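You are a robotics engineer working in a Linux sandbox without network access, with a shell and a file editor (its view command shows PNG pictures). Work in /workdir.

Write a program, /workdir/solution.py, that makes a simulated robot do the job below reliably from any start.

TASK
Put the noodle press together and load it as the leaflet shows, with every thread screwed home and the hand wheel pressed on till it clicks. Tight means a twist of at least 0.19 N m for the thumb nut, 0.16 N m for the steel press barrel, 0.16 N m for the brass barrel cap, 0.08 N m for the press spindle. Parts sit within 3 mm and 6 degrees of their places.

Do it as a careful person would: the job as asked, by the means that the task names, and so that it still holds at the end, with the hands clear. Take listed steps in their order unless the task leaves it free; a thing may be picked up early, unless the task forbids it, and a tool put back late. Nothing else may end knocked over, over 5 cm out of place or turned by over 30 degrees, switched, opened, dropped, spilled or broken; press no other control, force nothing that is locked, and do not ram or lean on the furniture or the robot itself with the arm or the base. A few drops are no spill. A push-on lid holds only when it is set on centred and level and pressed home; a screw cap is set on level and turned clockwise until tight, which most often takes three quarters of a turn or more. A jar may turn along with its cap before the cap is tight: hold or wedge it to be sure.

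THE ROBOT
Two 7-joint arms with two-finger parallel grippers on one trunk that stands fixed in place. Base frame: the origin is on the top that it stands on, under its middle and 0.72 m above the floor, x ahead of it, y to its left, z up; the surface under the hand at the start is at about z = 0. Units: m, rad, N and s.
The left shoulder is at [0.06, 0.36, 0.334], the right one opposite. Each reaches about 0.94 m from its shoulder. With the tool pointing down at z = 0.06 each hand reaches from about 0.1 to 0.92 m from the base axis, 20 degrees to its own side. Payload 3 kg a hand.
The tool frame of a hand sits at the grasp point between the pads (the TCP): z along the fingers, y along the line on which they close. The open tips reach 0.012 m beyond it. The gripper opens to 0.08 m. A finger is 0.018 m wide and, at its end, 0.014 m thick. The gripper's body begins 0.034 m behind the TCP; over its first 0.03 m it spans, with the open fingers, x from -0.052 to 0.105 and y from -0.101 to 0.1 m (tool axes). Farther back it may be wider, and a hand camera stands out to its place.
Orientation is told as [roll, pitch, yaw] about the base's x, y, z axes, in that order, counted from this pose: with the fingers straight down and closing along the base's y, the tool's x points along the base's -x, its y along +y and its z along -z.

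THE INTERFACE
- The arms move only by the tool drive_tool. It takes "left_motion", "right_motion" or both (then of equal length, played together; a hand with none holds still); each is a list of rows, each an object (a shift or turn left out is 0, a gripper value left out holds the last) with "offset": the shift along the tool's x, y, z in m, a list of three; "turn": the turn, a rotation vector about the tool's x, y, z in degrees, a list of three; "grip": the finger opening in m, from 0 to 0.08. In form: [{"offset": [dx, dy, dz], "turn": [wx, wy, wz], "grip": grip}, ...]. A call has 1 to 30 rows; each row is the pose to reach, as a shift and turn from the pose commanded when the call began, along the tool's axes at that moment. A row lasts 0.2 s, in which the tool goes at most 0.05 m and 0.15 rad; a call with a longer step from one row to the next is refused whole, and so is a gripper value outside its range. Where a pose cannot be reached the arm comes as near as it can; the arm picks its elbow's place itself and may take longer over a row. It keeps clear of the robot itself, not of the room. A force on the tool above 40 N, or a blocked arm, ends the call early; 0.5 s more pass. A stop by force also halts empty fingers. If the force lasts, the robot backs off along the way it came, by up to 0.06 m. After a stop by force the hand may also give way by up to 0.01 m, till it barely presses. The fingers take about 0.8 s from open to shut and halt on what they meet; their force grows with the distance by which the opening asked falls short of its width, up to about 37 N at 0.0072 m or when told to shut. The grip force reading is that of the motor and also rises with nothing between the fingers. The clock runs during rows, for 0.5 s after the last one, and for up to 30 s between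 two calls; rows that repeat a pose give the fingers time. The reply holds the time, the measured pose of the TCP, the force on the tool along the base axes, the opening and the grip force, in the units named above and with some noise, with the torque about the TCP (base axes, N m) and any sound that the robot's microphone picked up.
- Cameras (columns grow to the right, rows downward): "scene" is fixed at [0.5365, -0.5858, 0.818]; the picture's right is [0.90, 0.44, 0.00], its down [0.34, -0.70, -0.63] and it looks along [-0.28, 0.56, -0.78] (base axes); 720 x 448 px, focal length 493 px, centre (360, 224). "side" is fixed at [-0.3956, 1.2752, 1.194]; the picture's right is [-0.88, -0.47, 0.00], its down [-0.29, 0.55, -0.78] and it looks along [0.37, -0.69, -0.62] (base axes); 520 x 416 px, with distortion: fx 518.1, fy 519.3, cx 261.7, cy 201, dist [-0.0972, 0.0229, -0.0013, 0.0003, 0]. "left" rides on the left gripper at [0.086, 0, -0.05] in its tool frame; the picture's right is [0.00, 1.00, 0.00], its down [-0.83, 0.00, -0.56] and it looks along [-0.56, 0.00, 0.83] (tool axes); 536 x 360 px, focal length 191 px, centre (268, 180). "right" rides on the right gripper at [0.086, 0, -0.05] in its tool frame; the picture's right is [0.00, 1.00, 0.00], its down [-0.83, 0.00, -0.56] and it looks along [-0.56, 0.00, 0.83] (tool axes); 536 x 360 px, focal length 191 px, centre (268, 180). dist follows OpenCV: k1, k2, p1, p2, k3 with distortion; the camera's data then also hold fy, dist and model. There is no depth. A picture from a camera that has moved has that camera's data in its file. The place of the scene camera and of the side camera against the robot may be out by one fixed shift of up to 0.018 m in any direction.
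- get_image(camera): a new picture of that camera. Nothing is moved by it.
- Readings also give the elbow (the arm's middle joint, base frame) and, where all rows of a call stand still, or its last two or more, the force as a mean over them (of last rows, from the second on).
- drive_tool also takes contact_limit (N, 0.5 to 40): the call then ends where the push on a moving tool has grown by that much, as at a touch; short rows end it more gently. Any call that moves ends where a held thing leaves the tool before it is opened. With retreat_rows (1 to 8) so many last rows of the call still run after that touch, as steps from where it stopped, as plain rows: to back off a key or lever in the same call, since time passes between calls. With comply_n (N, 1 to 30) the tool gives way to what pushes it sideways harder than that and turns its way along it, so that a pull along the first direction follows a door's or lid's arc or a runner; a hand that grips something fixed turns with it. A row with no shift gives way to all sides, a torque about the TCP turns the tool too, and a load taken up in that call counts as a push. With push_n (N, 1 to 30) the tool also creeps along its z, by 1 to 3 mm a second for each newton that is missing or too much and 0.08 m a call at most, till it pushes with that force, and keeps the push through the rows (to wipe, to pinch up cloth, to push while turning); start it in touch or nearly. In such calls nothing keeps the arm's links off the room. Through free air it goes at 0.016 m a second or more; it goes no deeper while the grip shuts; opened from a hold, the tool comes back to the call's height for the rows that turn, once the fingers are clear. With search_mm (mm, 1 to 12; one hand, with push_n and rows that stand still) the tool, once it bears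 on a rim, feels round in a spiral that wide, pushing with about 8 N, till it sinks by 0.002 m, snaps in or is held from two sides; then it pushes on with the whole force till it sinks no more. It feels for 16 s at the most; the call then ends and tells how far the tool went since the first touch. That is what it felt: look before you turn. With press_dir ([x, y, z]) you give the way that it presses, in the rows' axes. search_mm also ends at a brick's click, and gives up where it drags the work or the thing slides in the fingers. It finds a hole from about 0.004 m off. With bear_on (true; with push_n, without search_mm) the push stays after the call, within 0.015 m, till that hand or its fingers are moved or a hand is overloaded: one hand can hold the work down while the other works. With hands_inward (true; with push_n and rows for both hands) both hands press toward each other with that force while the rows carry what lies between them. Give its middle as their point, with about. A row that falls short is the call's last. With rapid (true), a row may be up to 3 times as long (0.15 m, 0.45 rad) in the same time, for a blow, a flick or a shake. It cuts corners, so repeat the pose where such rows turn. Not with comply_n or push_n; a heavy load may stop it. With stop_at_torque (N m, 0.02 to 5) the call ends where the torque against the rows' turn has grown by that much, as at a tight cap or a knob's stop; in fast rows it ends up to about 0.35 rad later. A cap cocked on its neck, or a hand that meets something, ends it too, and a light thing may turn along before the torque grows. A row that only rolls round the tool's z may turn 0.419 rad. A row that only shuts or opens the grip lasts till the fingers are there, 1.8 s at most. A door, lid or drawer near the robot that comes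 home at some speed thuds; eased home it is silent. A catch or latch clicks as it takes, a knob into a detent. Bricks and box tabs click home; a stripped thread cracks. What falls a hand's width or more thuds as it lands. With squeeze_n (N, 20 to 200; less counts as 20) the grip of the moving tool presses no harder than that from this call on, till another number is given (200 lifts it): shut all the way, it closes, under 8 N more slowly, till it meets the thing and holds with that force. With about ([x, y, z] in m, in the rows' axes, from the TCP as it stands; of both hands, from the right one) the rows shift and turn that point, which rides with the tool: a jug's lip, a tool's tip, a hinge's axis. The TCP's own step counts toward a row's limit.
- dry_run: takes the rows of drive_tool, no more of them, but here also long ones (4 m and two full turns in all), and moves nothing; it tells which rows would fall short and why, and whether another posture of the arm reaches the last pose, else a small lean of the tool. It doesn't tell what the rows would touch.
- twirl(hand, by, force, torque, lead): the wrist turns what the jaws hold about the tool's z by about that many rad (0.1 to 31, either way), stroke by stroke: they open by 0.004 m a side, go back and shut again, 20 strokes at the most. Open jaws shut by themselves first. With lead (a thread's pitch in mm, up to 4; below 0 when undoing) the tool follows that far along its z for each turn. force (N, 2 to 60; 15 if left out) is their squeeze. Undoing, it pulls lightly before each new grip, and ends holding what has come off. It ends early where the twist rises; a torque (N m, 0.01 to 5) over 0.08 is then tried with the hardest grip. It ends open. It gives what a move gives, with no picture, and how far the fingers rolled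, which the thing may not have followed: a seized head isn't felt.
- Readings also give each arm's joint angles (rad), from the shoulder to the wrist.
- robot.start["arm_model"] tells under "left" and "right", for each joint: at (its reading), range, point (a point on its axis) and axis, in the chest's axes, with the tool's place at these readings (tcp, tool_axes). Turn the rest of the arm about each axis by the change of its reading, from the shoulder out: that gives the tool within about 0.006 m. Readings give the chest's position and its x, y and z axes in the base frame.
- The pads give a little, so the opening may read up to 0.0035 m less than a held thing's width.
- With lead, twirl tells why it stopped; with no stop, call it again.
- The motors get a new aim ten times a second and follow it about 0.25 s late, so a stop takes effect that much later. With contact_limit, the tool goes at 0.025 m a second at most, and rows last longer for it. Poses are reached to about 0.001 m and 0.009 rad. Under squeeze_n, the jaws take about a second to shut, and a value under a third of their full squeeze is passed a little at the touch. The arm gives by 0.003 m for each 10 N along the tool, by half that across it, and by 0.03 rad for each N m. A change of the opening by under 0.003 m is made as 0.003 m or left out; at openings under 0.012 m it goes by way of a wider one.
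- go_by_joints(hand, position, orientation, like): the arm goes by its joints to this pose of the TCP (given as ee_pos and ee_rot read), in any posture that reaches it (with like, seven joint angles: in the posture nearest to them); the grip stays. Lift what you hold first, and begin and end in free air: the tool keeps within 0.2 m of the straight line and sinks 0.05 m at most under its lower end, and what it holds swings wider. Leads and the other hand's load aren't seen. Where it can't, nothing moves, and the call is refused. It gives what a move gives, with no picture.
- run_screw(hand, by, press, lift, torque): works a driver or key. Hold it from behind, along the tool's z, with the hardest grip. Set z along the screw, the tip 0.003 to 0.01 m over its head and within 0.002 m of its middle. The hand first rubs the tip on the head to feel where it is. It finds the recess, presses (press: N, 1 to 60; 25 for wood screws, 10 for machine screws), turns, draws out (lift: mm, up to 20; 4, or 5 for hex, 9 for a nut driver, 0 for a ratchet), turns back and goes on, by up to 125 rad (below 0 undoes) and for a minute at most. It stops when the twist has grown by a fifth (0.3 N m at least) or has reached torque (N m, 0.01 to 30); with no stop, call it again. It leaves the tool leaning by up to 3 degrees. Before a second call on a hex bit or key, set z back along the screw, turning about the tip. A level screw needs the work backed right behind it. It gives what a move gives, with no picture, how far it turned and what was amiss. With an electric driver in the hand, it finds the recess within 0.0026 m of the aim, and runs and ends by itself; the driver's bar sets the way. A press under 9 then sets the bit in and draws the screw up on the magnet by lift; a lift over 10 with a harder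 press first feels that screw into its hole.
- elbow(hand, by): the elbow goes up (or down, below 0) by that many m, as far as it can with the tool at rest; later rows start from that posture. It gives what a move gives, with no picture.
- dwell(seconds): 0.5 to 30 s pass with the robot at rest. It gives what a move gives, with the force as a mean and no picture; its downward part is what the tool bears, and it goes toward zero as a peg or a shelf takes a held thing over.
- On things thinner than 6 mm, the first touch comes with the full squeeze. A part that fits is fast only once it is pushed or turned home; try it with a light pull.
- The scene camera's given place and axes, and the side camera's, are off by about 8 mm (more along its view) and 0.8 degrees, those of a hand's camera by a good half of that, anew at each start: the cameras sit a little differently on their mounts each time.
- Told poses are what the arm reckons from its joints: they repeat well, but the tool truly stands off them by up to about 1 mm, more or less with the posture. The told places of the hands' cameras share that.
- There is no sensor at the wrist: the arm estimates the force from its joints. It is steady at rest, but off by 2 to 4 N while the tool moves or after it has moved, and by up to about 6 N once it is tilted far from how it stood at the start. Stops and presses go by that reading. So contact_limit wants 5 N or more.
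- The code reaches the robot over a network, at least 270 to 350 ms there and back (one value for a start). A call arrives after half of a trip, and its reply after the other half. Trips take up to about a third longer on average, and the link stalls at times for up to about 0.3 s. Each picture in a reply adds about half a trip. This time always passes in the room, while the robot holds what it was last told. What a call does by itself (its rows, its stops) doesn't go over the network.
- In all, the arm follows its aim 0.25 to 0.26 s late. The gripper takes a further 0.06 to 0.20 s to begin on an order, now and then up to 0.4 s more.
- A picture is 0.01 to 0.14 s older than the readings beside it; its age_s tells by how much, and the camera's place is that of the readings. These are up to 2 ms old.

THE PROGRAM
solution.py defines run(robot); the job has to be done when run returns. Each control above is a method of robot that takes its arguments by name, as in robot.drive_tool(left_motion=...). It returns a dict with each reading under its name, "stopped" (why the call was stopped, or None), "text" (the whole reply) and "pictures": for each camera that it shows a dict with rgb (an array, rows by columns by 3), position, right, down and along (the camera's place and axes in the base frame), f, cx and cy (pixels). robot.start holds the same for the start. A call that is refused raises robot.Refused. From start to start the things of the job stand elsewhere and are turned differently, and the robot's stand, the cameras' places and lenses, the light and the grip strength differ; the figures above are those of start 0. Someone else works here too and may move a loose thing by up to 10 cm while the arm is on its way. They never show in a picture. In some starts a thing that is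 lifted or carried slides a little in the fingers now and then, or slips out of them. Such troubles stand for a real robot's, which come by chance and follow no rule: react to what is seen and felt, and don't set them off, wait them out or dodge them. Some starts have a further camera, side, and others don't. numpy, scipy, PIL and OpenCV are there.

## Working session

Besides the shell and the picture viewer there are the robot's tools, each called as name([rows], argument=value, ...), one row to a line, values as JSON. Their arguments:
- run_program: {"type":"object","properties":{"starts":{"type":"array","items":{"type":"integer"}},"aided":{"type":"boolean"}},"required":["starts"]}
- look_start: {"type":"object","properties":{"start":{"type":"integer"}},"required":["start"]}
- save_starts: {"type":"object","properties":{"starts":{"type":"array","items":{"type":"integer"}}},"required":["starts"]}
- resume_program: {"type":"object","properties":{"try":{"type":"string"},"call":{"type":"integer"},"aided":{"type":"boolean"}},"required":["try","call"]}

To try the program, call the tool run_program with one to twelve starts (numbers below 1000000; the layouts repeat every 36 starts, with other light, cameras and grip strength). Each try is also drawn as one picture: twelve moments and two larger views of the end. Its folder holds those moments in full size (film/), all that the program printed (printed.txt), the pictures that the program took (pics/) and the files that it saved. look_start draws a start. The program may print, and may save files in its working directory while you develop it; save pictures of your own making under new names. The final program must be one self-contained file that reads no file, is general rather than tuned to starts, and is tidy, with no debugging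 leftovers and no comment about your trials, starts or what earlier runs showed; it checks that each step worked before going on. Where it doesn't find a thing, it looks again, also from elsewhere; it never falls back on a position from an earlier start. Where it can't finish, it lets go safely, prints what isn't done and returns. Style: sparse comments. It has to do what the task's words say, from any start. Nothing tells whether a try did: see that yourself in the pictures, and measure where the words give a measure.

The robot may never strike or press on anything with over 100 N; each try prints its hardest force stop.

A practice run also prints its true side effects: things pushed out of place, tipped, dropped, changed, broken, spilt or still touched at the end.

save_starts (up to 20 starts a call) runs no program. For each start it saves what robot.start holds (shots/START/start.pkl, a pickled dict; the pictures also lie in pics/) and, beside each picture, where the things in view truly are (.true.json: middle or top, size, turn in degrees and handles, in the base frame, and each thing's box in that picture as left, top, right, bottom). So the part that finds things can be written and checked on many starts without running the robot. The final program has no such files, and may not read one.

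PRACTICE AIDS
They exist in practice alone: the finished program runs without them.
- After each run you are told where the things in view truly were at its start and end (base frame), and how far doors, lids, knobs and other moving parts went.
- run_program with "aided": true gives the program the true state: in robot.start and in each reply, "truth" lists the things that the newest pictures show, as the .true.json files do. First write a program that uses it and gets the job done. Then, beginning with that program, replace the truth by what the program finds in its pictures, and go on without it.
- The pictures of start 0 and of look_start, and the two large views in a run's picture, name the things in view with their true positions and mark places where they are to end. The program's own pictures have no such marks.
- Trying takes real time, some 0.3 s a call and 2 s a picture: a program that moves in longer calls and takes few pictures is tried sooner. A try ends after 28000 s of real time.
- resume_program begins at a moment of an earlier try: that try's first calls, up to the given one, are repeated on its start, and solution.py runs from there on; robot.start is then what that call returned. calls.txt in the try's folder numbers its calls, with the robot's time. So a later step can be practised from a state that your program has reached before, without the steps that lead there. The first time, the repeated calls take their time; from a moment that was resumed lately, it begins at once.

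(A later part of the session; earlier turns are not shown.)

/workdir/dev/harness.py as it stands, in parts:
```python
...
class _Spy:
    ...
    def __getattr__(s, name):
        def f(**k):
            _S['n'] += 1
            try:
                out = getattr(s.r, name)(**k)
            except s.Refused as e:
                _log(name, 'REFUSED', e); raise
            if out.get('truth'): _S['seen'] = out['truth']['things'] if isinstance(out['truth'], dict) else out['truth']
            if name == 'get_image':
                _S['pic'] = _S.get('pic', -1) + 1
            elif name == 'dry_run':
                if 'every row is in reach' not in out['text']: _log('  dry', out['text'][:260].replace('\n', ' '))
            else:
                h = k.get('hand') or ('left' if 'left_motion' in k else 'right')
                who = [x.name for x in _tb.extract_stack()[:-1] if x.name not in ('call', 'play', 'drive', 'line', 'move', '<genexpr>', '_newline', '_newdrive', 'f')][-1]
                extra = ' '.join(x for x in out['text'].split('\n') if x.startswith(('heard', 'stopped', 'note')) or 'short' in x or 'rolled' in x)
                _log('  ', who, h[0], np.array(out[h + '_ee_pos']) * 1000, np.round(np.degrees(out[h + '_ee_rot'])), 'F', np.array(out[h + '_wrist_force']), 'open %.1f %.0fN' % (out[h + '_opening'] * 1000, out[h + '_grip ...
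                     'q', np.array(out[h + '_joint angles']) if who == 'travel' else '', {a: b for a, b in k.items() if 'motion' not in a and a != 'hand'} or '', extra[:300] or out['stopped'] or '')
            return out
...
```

```bash
cd /workdir; grep -h "out of reach\|  dry" runs/025_start{2,3,13,18}/log.txt | sed 's/_newdrive//' | cut -c1-300; echo; awk '$1+0>=781 && $1+0<=930' runs/025_start34/log.txt | grep -v "^ *miss\|  dry\|  roll" | cut -c1-200 | head -20; cat tmp/plan_map.py | head -30
```

```text
 894 1937.3   dry left hand would fall short: row 12, 13, 14 (row 12: the arm would meet the robot's body; short by 0.015 m and 0.0 rad; no clear posture reaches the last pose from here; it does with the tool turned by [0.087, 0.14, 0.192] rad about the base axes)
 895 1937.3   dry left hand would fall short: row 26, 27, 28, 29 (row 26: joint 4 at its end (1 is at the shoulder); short by 0.008 m and 0.035 rad; no clear posture reaches the last pose from here; it does with the tool turned by [0.087, 0.14, 0.192] rad about the base axes)
 896 1937.3   dry left hand would fall short: row 27, 28, 29, 30 (row 27: joint 4 at its end (1 is at the shoulder); short by 0.008 m and 0.017 rad; no clear posture reaches the last pose from here; it does with the tool turned by [0.087, 0.14, 0.192] rad about the base axes)
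 897 1937.3   dry left hand would fall short: row 11, 12, 13 (row 11: the arm would meet the robot's body; short by 0.015 m and 0.0 rad; no clear posture reaches the last pose from here; it does with the tool turned by [0.087, 0.14, 0.192] rad about the base axes)
 898 1937.3   dry left hand would fall short: row 26, 27, 28 (row 26: the arm would meet the robot's body; short by 0.023 m and 0.105 rad; no clear posture reaches the last pose from here; it does with the tool turned by [0.087, 0.14, 0.192] rad about the base axes)
 905 1971.6    roll l [175.7 224.3  69.4] [  -4.   48. -127.] F [0.1 1.8 1.8] open 79.9 0N q   left hand out of reach, approached as far as the arm can: row 1 (row 1: the arm would meet the robot's body; short by 0.0 m and 0.227 rad)
 907 1973.3    roll l [175.7 224.   69.3] [ 42.  28. -59.] F [-1.1  1.5  2.1] open 79.9 0N q   left hand out of reach, approached as far as the arm can: row 4 (row 4: the arm would meet the robot's body; short by 0.0 m and 0.14 rad)
 723 1514.5     l [ 262.8 -366.   175.1] [  5.  -2. -48.] F [1.3 1.3 0.9] open 79.9 0N q   left hand out of reach, approached as far as the arm can: row 11 (row 11: the arm would meet the other arm; short by 0.011 m and 0.017 rad)
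1115 2410.6    roll r [ 123.  -232.9   68. ] [-39.  31.   3.] F [0.5 1.9 0.5] open 80.1 0N q   right hand out of reach, approached as far as the arm can: row 4 (row 4: the arm would meet the robot's body; short by 0.0 m and 0.297 rad)
 452 1161.0     l [  83.5 -180.1   42.6] [  -0.  -23. -105.] F [ 1.3 -1.9 -0.1] open 55.0 0N q  {'contact_limit': 9} left hand out of reach, approached as far as the arm can: row 1 (row 1: the arm would meet the robot's body; short by 0.003 m and 0.0 rad)
 454 1163.2   dry left hand would fall short: row 2 (row 2: the arm would meet the robot's body; short by 0.025 m and 0.0 rad; another posture of the arm reaches the last pose)
 455 1163.2   dry left hand would fall short: row 27 (row 27: the arm would meet the robot's body; short by 0.025 m and 0.0 rad; another posture of the arm reaches the last pose)
 456 1163.2   dry left hand would fall short: row 30 (row 30: the arm would meet the robot's body; short by 0.025 m and 0.0 rad; another posture of the arm reaches the last pose)
 457 1163.2   dry left hand would fall short: row 2 (row 2: the arm would meet the robot's body; short by 0.025 m and 0.0 rad; another posture of the arm reaches the last pose)
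 458 1163.2   dry left hand would fall short: row 27 (row 27: the arm would meet the robot's body; short by 0.025 m and 0.0 rad; another posture of the arm reaches the last pose)
 469 1181.9   dry left hand would fall short: row 2, 3, 4, 5, 6, 7, 8, 9, 10, 11, 12, 13, 14, 15, 16, 17, 18, 19, 20, 21 (row 2: the arm would meet the other arm; short by 0.007 m and 0.052 rad; another posture of the arm reaches the last pose)

 781 1655.5    _newdrive l [549.5 -72.9 211.3] [ 10.  -3. -47.] F [ 0.  -0.1 -0.6] open 80.1 0N q   left hand out of reach, approached as far as the arm can: row 4 (row 4: joint 1 at its end (1 is at 
 781 1657.3 drive fell short: nearest row 23 of 33 [ 7.7 13.8  6. ] 9 mrad t: 1657.3 left_ee_pos: [0.5495, -0.0729, 0.2113] left_ee_rot: [0.18, -0.045, -0.813] left_wrist_force: [0.0, -0.1, -0.6] left
 781 1657.3 !!! dough: the left arm was held up on its way
 781 1657.3 HUNT dough p[ 286.3 -256.9    0. ] yaw 0.0 tilt 0.0 TRUE c[ 292. -289.   16.] foot -8 yaw -176.0 tilt 88
 894 1657.3    _newdrive l [388.6  35.1 326.7] [  0.  -0. -45.] F [ 1.  -0.9  0.1] open 80.1 0N q   
 895 1699.8    _newdrive l [309.7 -29.8 327.3] [ -0.   0. -48.] F [ 0.6 -1.8 -1.2] open 80.1 0N q   
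 896 1701.2    _newdrive l [190.5 -82.9 270.5] [ -0.  26. -62.] F [ 2.1 -3.3  0.2] open 80.1 0N q   
 897 1704.2    _newdrive l [190.6 -82.7 270.5] [ -0.  26. -62.] F [ 2.2 -3.3  0.2] open 80.1 0N q   
 898 1705.4 seek [('dough p[ 291.8 -303.8   16.8] yaw 94.3 tilt 90.0 TRUE c[ 292', '1.17'), ('dough p[345.6  31.3  10. ] yaw 0.0 tilt 0.0 TRUE c[ 292. -28', '0.76'), ('dough p[ 277.9 -129.7   16.8] ya
 900 1705.4    _newdrive l [189.2 -81.5 520.8] [ -0.  25. -62.] F [ 1.3 -2.9 -0.8] open 80.1 0N q   
 901 1710.2    _newdrive l [ 291.7 -287.8  206. ] [  0.   0. -60.] F [ 1.4 -1.  -0.2] open 80.1 0N q   
 902 1714.1    _newdrive l [ 289.3 -288.8   96.7] [  0.  -0. -60.] F [ 1.3 -0.8 -0.4] open 80.1 0N q   
 903 1716.5    _newdrive l [ 289.4 -288.7   96.9] [  0.  -0. -60.] F [ 1.5 -0.9 -0.3] open 80.1 0N q   
 911 1727.5    _newdrive l [ 289.2 -289.3   96.6] [  0.  -0. -60.] F [ 0.7 -1.7 -0.9] open 80.1 0N q   
 911 1728.7 seek [('dough p[ 294.  -303.8   16.8] yaw 96.1 tilt 90.0 TRUE c[ 292', '0.96')]
 911 1728.7 hunted dough p[ 294.  -303.8   16.8] yaw 96.1 tilt 90.0 TRUE c[ 292. -289.   16.] foot -8 yaw -176.0 tilt 88
 911 1728.7 TAKE dough p[ 294.  -303.8   16.8] yaw 96.1 tilt 90.0 TRUE c[ 292. -289.   16.] foot -8 yaw -176.0 tilt 88 {}
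 913 1728.7    _newdrive l [629.9 341.8 260.2] [ -0.   0. -24.] F [ 1.1 -1.8 -2.2] open 80.1 0N q   
 914 1740.1    _newdrive l [356.2 696.5 319.2] [ 0. -0.  3.] F [ 2.3 -1.4 -1.7] open 80.1 0N q   
 915 1744.0    _newdrive l [355.9 696.5 294.4] [0. 0. 3.] F [ 1.  -0.7  0.5] open 80.1 0N q   
exec(open('/workdir/tmp/dv.py').read())
ims=[]
for s in eval(sys.argv[1]):
    W,room=pickle.load(open(f'tmp/world{s}.pkl','rb')); T=[Thing(*x) for x in W]; b=T[0]
    im=np.full((480,640,3),255,np.uint8); y0=b.p[1]+0.53
    px=lambda P: np.c_[(y0-P[:,1])*600,(0.68-P[:,0])*600].astype(np.int32)
    X,Y=np.meshgrid(0.68-np.arange(480)/600,y0-np.arange(640)/600,indexing='ij'); P=np.dstack([X,Y,0*X+0.01])
    for bl in room: im[((P@bl[:,:3].T-bl[:,3]).max(-1)<0)]=(255,200,200)
    for t in T:
        cv2.polylines(im,[cv2.convexHull(px(t.cloud()))],True,(0,0,200) if t.name=='spindle' else (0,0,0)); cv2.putText(im,t.name[:4],tuple(px(t.middle[None])[0]-[12,0]),0,0.35,(200,0,0))
    for y in (0.36,-0.36): cv2.circle(im,tuple(px(np.array([[0.06,y,0]]))[0]),47,(0,150,0),2); cv2.rectangle(im,*map(tuple,px(np.array([[0.02,y+0.097,0],[-0.095,y-0.097,0]]))),(0,150,0))
    sp=[t for t in T if t.name=='spindle'][0]
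    cv2.putText(im,f'{s%36} sp {sp.p[:2].round(3)} {np.degrees(np.arctan2(sp.axis[1],sp.axis[0])):.0f}',(5,15),0,0.5,(0,0,0)); ims.append(im)
sheet(ims,2,'tmp/lay.png')
```

```bash
cd /workdir && cat mk.sh && wc -l dev/*.py && cat dev/kin.py dev/motion.py
```

```text
#!/bin/sh
cd /workdir; cat dev/kin.py dev/motion.py dev/vision.py dev/shapes.py dev/find.py dev/bench.py dev/job.py ${1:+dev/harness.py} $2 > solution.py; python3 -m py_compile solution.py && wc -l solution.py
   190 dev/bench.py
   197 dev/find.py
   135 dev/harness.py
   466 dev/job.py
    83 dev/kin.py
   278 dev/motion.py
    38 dev/shapes.py
   339 dev/vision.py
    43 dev/x1.py
    32 dev/x10.py
    50 dev/x2.py
   120 dev/x3.py
    12 dev/x3run.py
    21 dev/x4run.py
   131 dev/x5.py
    37 dev/x5run.py
    29 dev/x6run.py
    15 dev/x7run.py
    28 dev/x8.py
    32 dev/x9.py
  2276 total
from collections import namedtuple
from itertools import combinations, islice, product

import cv2
import numpy as np
from scipy.spatial.transform import Rotation

UP = np.array([0.0, 0.0, 1.0])
DOWN = np.diag([-1.0, 1.0, -1.0])
MIRROR = np.diag([1.0, -1.0, 1.0])
UPPER, FORE, CRANK, WRIST, HAND = 0.316, 0.384, 0.0825, 0.088, 0.207
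POLE = np.linspace([-0.015, 0.0, 0.06], [-0.17, 0.0, 0.86], 20)
FOOT = np.array([[0, 0, -0.29, 0.078], [0, 0, -0.21, 0.066], [0, 0, -0.14, 0.06], [0, 0, -0.07, 0.06],
                 *([x, y, -0.315, 0.055] for x in (-0.04, -0.1) for y in (-0.042, 0.042))])
PARKED = np.array([-0.85, -0.25, 0, 2.45, 0, 0.94, -0.8])
RESTS = np.array([[-0.25, 0, 2.36, 0, 1.03], [-0.25, 0, 2.0, 0, 1.39]])


def turn(axis, angle):
    """Rotation matrices about x (0), y (1) or z (2) for an array of angles."""
    angle = np.asarray(angle, float)
    out = np.zeros(angle.shape + (3, 3))
    i, j = (axis + 1) % 3, (axis + 2) % 3
    out[..., axis, axis] = 1
    out[..., i, i] = out[..., j, j] = np.cos(angle)
    out[..., j, i] = np.sin(angle)
    out[..., i, j] = -np.sin(angle)
    return out


class Chain:
    def __init__(self, side, start):
        model = start['arm_model'][side]
        self.flip = MIRROR if side == 'left' else np.eye(3)
        self.shoulder = np.array(start['chest position']) + model['point'][0]
        self.low, self.high = np.array(model['range']).T

    def frames(self, q):
        q = np.atleast_2d(q)
        upper = turn(2, q[:, 0]) @ turn(1, q[:, 1]) @ turn(2, q[:, 2])
        elbow = upper @ [CRANK, 0, UPPER]
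        fore = upper @ turn(1, q[:, 3])
        wrist = elbow + fore @ [-CRANK, 0, FORE]
        roll = fore @ turn(2, q[:, 4])
        head = roll @ turn(1, q[:, 5])
        tool = head @ turn(2, q[:, 6])
        tcp = wrist + head @ [-WRIST, 0, HAND]
        return upper, elbow, fore, wrist, roll, head, tool, tcp

    def postures(self, p, R, q7):
        """The upper arm's axes and the last four joints that give a pose, for those values of the last that can."""
        head = R @ turn(2, -q7)
        wrist = p - head @ [-WRIST, 0, HAND]
        a, b = np.hypot(UPPER, CRANK), np.hypot(FORE, CRANK)
        bend = ((wrist ** 2).sum(1) - a * a - b * b) / (2 * a * b)
        q4 = np.arctan2(CRANK, UPPER) + np.arctan2(CRANK, FORE) + np.arccos(np.clip(bend, -1, 1))
        v = turn(1, -q4) @ [CRANK, 0, UPPER] + [-CRANK, 0, FORE]
        seen = np.einsum('nji,nj->ni', head, wrist)
        sine = -seen[:, 1] / v[:, 0]
        ok = (abs(bend) < 1) & (abs(sine) < 1)
        head, q4, q7, v, seen, sine = (x[ok] for x in (head, q4, q7, v, seen, sine))
        q5 = np.arcsin(sine)
        q6 = wrap(np.arctan2(v[:, 0] * np.cos(q5), v[:, 2]) - np.arctan2(seen[:, 0], seen[:, 2]) - 1.3) + 1.3
        return head @ turn(1, -q6) @ turn(2, -q5) @ turn(1, -q4), np.stack([q4, q5, q6, q7], 1)

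    def solve(self, p, R):
        """Postures within the joint ranges that give a pose, among them those with the elbow's plane upright."""
        p, R = self.flip @ (p - self.shoulder), self.flip @ R @ self.flip
        u, last = self.postures(p, R, np.arange(self.low[6], self.high[6], 0.05))
        tip, q7 = u[:, 2, 1], last[:, 3]
        i = np.flatnonzero((tip[:-1] * tip[1:] < 0) & (np.diff(q7) < 0.06))
        u, last = (np.concatenate(x) for x in zip((u, last), self.postures(p, R, q7[i] + 0.05 * tip[i] / (tip[i] - tip[i + 1]))))
        out = np.concatenate([np.c_[np.arctan2(s * u[:, 1, 2], s * u[:, 0, 2]), s * np.arccos(np.clip(u[:, 2, 2], -1, 1)),
                                    np.arctan2(s * u[:, 2, 1], -s * u[:, 2, 0]), last] for s in (1, -1)])
        return out[((out > self.low) & (out < self.high)).all(1)]


def wrap(angle):
    return (angle + np.pi) % (2 * np.pi) - np.pi


def down(yaw):
    return turn(2, yaw) @ DOWN


def unit(v):
    return np.asarray(v, float) / np.linalg.norm(v)


def lean(direction, angle):
    """The rotation that tips the vertical toward a level direction."""
    return Rotation.from_rotvec(angle * unit(np.cross(UP, direction))).as_matrix()


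def angle_between(A, B):
    return np.arccos(np.clip(((A * B).sum((-1, -2)) - 1) / 2, -1, 1))


def block(*planes):
    """A convex block as ten planes (normal, distance)."""
    return np.resize(np.array(planes, float), (10, 4))


def prism(points, yaw=0.0, *cuts):
    """An upright eight-sided block round some points."""
    a = yaw + np.arange(8) * np.pi / 4
    normals = np.vstack([np.c_[np.cos(a), np.sin(a), 0 * a], UP])
    return block(*np.c_[normals, (np.asarray(points) @ normals.T).max(0)], *cuts)


def clearance(blocks, centres, radii):
    """The least gap between convex blocks and each set of balls, up to 0.06."""
    gap, blocks = np.full(centres.shape[:-2], 0.06), np.reshape(blocks, (-1, 10, 4))
    low, high = centres.reshape(-1, 3).min(0), centres.reshape(-1, 3).max(0)
    least = (blocks[..., :3] @ (high + low) - abs(blocks[..., :3]) @ (high - low)) / 2 - blocks[..., 3]
    for planes in blocks[least.max(1) < 0.06 + np.max(radii)]:
        distance = (centres @ planes[:, :3].T - planes[:, 3]).max(-1) - radii
        gap = np.minimum(gap, distance.min(-1))
    return gap


def ball_gap(centres, radii, others, other_radii):
    apart = np.linalg.norm(centres[..., :, None, :] - others[..., None, :, :], axis=-1)
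    return (apart - radii[:, None] - other_radii).min((-1, -2))


def hand_balls(opening):
    """Balls (x, y, z, radius) that cover the hand, in the tool's axes."""
    balls = [(x, y, -0.048, 0.014) for x in (-0.008, 0.008) for y in np.linspace(-0.088, 0.088, 11)]
    balls += [(0, y, -0.072, 0.032) for y in np.linspace(-0.072, 0.072, 7)]
    balls += [(0, y, -0.125, 0.045) for y in (-0.045, 0, 0.045)] + [(0, 0, -0.17, 0.05)]
    balls += [(0.088, 0, -0.054, 0.024), (0.06, 0, -0.07, 0.016), (-0.032, 0, -0.054, 0.02)]
    for s in (-1, 1):
        balls += [(x, s * (opening / 2 + y), z, r) for x in (-0.004, 0.004)
                  for y, z, r in ((0.007, 0.005, 0.007), (0.008, -0.005, 0.008), (0.014, -0.022, 0.012))]
    return np.array(balls)


def hand_gap(p, R, blocks, balls):
    return clearance(blocks, p[..., None, :] + balls[:, :3] @ R.swapaxes(-1, -2), balls[:, 3])


def picture_axes(picture):
    return Rotation.from_matrix(np.stack([picture[k] for k in ('right', 'down', 'along')], 1)).as_matrix()


def mounting(shots):
    """From (picture, p, R): the camera's place and axes on the tool, and the shift and skew of the pose readings."""
    axes, places = np.array([picture_axes(x[0]) for x in shots]), np.array([x[0]['position'] - x[1] for x in shots])
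    R, skew = np.array([x[2] for x in shots]), np.eye(3)
    for _ in range(12):
        mount = Rotation.from_matrix((skew @ R).swapaxes(1, 2) @ axes).mean().as_matrix()
        skew = Rotation.from_matrix(axes @ (R @ mount).swapaxes(1, 2)).mean().as_matrix()
    slopes = np.vstack([np.c_[skew @ x, np.eye(3)] for x in R] + [np.diag([0, 0, 0, 0.1, 0.1, 1])[3:]])
    solved = np.linalg.lstsq(slopes, np.r_[places.ravel(), 0, 0, 0], rcond=None)[0]
    return (solved[:3], mount), solved[3:], skew


def straight(p0, R0, p1, R1, speed=0.22):
    """The poses, one to a row, along a straight line."""
    twist = Rotation.from_matrix(R0.T @ R1).as_rotvec()
    count = int(max(np.linalg.norm(p1 - p0) / (0.2 * speed), np.linalg.norm(twist) / 0.13)) + 1
    return [(p0 + (p1 - p0) * f, R0 @ Rotation.from_rotvec(twist * f).as_matrix()) for f in np.arange(1, count + 1) / count]


class Setback(Exception):
    pass


class Arm(Chain):
    def __init__(self, bot, side):
        super().__init__(side, bot.robot.start)
        self.bot, self.side = bot, side
        self.outward = 1 if side == 'left' else -1
        self.shift, self.skew, self.mount, self.lens = np.zeros(3), np.eye(3), None, Lens()
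        self.held, self.hold, self.load, self.failures = None, None, np.zeros((0, 4)), 0

    def reading(self, name):
        return np.array(self.bot.last[f'{self.side}_{name}'])

    p = property(lambda self: self.reading('ee_pos') + self.shift)
    R = property(lambda self: self.skew @ Rotation.from_euler('xyz', self.reading('ee_rot')).as_matrix() @ DOWN)
    q = property(lambda self: self.reading('joint angles'))
    force = property(lambda self: self.reading('wrist_force'))
    opening = property(lambda self: float(self.reading('opening')))
    twin = property(lambda self: next(arm for arm in self.bot.arms if arm is not self))

    def poses(self, Q):
        tool, tcp = self.frames(Q)[6:]
        return tcp @ self.flip + self.shoulder, self.flip @ tool @ self.flip

    def balls(self, Q):
        """Balls that cover the arm: 12 for its foot and upper arm, 5 for its forearm, 4 for its wrist, 6 for its hand."""
        Q = np.atleast_2d(Q)
        upper, elbow, fore, wrist, roll, head, tool, tcp = self.frames(Q)
        across, bend = 0.07 * turn(2, Q[:, 0])[:, :, 1], elbow - CRANK * fore[:, :, 0]
        crown = wrist - WRIST * head[:, :, 0]
        parts = [(0 * elbow + foot[:3], foot[3]) for foot in FOOT]
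        parts += [(across, 0.06), (-across, 0.06), (0.11 * upper[:, :, 2], 0.06), (0.22 * upper[:, :, 2], 0.06)]
        parts += [(elbow, 0.1)] + [(bend + (wrist - bend) * f, 0.062) for f in (0.25, 0.45, 0.65, 0.85)]
        parts += [(wrist, 0.058), (wrist - 0.07 * self.outward * roll[:, :, 1], 0.055),
                  (crown - 0.035 * head[:, :, 2], 0.05), (crown + 0.03 * head[:, :, 2], 0.05)]
        parts += [(tcp + tool @ np.array(at), r) for at, r in (
            ((0, -0.07, -0.07), 0.036), ((0, 0, -0.09), 0.045), ((0, 0.07, -0.07), 0.036),
            ((0.088, 0, -0.054), 0.024), ((0, -0.04, -0.005), 0.018), ((0, 0.04, -0.005), 0.018))]
        centres, radii = zip(*parts)
        return np.stack(centres, 1) @ self.flip + self.shoulder, np.array(radii)

    def gaps(self, Q, blocks, twin_q):
        """The least gap to the robot's own body, and that of the arm's links to the room."""
        centres, radii = self.balls(Q)
        own = ball_gap(centres[:, 17:], radii[17:], centres[:, :12], radii[:12])
        others, other_radii = self.twin.balls(twin_q)
        others, other_radii = np.vstack([others[0], POLE]), np.r_[other_radii + 0.028, np.full(len(POLE), 0.04)]
        own = np.minimum(own, ball_gap(centres[:, 10:], radii[10:], others, other_radii))
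        return own, clearance(blocks, centres[:, 13:21], radii[13:21])

    def strain(self, Q, blocks):
        """A cost for each posture: low in the middle of the joints' ranges and away from everything."""
        margin = np.minimum(Q - self.low, self.high - Q)
        own, room = self.gaps(Q, blocks, PARKED)
        cost = 2 * (np.clip(1 - margin / [0.3, 0.3, 0.3, 0.2, 0.3, 0.3, 0.5], 0, 1) ** 2).sum(1)
        cost += abs(Q[:, 2]) + 0.6 * abs(Q[:, 4]) + 0.5 * np.clip(abs(Q[:, 0]) - 1.8, 0, 9) + 3 * np.clip(0.9 - Q[:, 3], 0, 9)
        cost += 4 * np.clip(1 - own / 0.05, 0, 9) ** 2 + 4 * np.clip(1 - room / 0.04, 0, 9) ** 2
        return np.where((own > 0.005) & (room > 0.005) & (margin.min(1) > 0.02), cost, np.inf)

    def posture(self, poses, blocks):
        """The best posture for the first pose from which the following ones are reached smoothly, and its cost."""
        later = None
        for p, R in reversed(poses):
            Q = self.solve(p, R)
            Q = Q[(abs(Q[:, 2]) < 1.3) & (abs(Q[:, 4]) < 1.45)]
            cost = self.strain(Q, blocks) if len(Q) else np.zeros(0)
            if later is not None and len(Q):
                step = np.linalg.norm(Q[:, None] - later[0], axis=-1)
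                cost = (np.maximum(cost[:, None], later[1]) + np.where(step > 1.2, np.inf, 0.5 * step)).min(1)
            later = Q[cost < np.inf], cost[cost < np.inf]
            if not len(later[0]):
                return None, np.inf
        return later[0][later[1].argmin()], later[1].min()

    def rows(self, poses):
        p0, R0, twist, rows = self.p, self.R, np.zeros(3), []
        for p, R in poses:
            short = Rotation.from_matrix(R0.T @ R).as_rotvec()
            long = short * (1 - 2 * np.pi / max(np.linalg.norm(short), 1e-9))
            twist = min(short, long, key=lambda way: np.linalg.norm(way - twist))
            rows.append({'offset': list(R0.T @ (p - p0)), 'turn': list(np.degrees(twist))})
        return rows

    def reaches(self, poses):
        picked = [poses[i] for i in np.unique(np.linspace(0, len(poses) - 1, 30).round().astype(int))]
        try:
            return 'every row is in reach' in self.bot.ask('dry_run', **{self.side + '_motion': self.rows(picked)})
        except self.bot.robot.Refused:
            return False

    def play(self, rows, **options):
        stopped = self.bot.call('drive_tool', **{self.side + '_motion': rows}, **options)['stopped']
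        if self.held and 'left the tool' in (stopped or ''):
            self.lose()
        return stopped

    def drive(self, poses, grip=None, **options):
        """Plays poses as rows; tells whether the tool got to the last."""
        while poses:
            rows, (p, R), poses = self.rows(poses[:20]), poses[:20][-1], poses[20:]
            if grip is not None:
                rows = [dict(row, grip=float(grip)) for row in rows]
            if self.play(rows, **options) or np.linalg.norm(self.p - p) > 0.005 or angle_between(self.R, R) > 0.02 + 0.03 * (not poses):
                return False
        return True

    def line(self, p=None, R=None, speed=0.22, rest=0, **options):
        poses = straight(self.p, self.R, self.p if p is None else p, self.R if R is None else R, speed)
        return self.drive(poses + poses[-1:] * rest, **options)

    def move(self, *pose, **options):
        if not self.line(*pose, **options):
            raise Setback(f'the {self.side} hand did not get where it was sent')

    def roll(self, angle):
        count = int(abs(angle) / 0.35) + 1
        if self.play([{'turn': [0, 0, np.degrees(angle) * min(i + 1, count) / count]} for i in range(count + 1)]):
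            raise Setback(f'the {self.side} hand could not roll')

    def carry(self, part, *hold):
        """Notes what the hand holds, with its place and axes in the tool's."""
        self.held, self.hold, self.load = part, hold, np.zeros((0, 4))
        if part:
            points = Thing(part.name, *hold).cloud()
            self.load = np.insert(points[::len(points) // 40 + 1], 3, 0.015 if part.name == 'dish' else 0.001, axis=1)

    def lose(self):
        part = self.held
        part.p, part.sure = (self.p + self.R @ self.hold[0]) * [1, 1, 0], False
        self.carry(None)
        raise Setback('it is not in the fingers')

    def grip(self, opening, **options):
        self.play([{'grip': float(np.clip(opening, 0, 0.08))}], **options)

    def swing(self, q0, q1, start):
        """The tool's poses, one to a row, while the joints go evenly from q0 to q1."""
        p, R = self.poses(np.linspace(q0, q1, 200))
        fade = np.linspace(1, 0, 200)[:, None]
        p = p + (start[0] - p[0]) * fade
        R = Rotation.from_rotvec(Rotation.from_matrix(start[1] @ R[0].T).as_rotvec() * fade).as_matrix() @ R
        way = np.cumsum(np.maximum(np.linalg.norm(np.diff(p, axis=0), axis=1) / 0.04, angle_between(R[1:], R[:-1]) / 0.11))
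        picked = np.searchsorted(way, np.linspace(0, way[-1], int(way[-1]) + 2)[1:] - 1e-9) + 1
        return [(p[i], R[i]) for i in picked]

    def sweep_gap(self, q0, q1, blocks):
        """The least gap to the room on an even way between two postures; 0 if that comes near the robot itself."""
        Q = np.linspace(q0, q1, int(abs(q1 - q0).max() / 0.05) + 4)
        own, room = self.gaps(Q, blocks, self.twin.q)
        if own.min() < min(own[0], own[-1], 0.02) - 0.005:
            return 0
        return min(hand_gap(*self.poses(Q), blocks, np.vstack([hand_balls(self.opening), self.load])).min(), room.min())

    def lifted(self, q, p, R):
        """(height, posture) as the tool rises from a pose, as far as it can."""
        out = []
        for height in (0, 0.025, 0.05, 0.08, 0.11, 0.15, 0.2, 0.25):
            Q = self.solve(p + height * UP, R)
            Q = Q[abs(Q - q)[:, 3:].max(1) < 0.8]
            cost = 0.3 * np.linalg.norm(Q - q, axis=1) + self.strain(Q, []) if len(Q) else np.array([np.inf])
            if cost.min() == np.inf:
                break
            q = Q[cost.argmin()]
            out.append((height, q))
        return out or [(0, q)]

    def routes(self, goal, blocks):
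        """Ways to a posture, each as legs of poses: rise, swing (by way of a rest posture if need be), sink."""
        p, R = (x[0] for x in self.poses(goal))
        starts, ends = self.lifted(self.q, self.p, self.R), self.lifted(goal, p, R)
        pairs = sorted(((a, b) for a in starts for b in ends), key=lambda pair: pair[0][0] ** 1.3 + pair[1][0] ** 1.3)
        for rest, gap in ((None, 0.02), (RESTS[0], 0.012), (RESTS[1], 0.012), (None, 0.005), (RESTS[0], 0.003)):
            if rest is None:
                vias, (a, b) = [], next(((a, b) for a, b in pairs if self.sweep_gap(a[1], b[1], blocks) > gap), (None, None))
            else:
                vias = [np.r_[np.clip(x[0], -1.0, 1.0), rest, x[6]] for x in (starts[-1][1], goal)]
                a = next((a for a in starts if self.sweep_gap(a[1], vias[0], blocks) > gap), None)
                b = next((b for b in ends if self.sweep_gap(vias[1], b[1], blocks) > gap), None)
            if a and b and (not vias or self.sweep_gap(*vias, blocks) > gap):
                (rise, q), (sink, end) = a, b
                legs = [straight(self.p, self.R, self.p + rise * UP, self.R)] if rise else []
                for stop in vias + [end]:
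                    legs.append(self.swing(q, stop, legs[-1][-1] if legs else (self.p, self.R)))
                    q = stop
                yield legs + [straight(*legs[-1][-1], p, R)] * bool(sink)

    def travel(self, goal, blocks, then=(), grip=None):
        """Goes to a posture's pose, if the poses that are to follow are in reach as well."""
        for legs in self.routes(goal, blocks):
            if self.reaches(sum(legs, []) + list(then)):
                if not all(self.drive(leg, grip=grip if leg is legs[-1] else None) for leg in legs):
                    raise Setback(f'the {self.side} arm was held up on its way')
                return True
        return False
```

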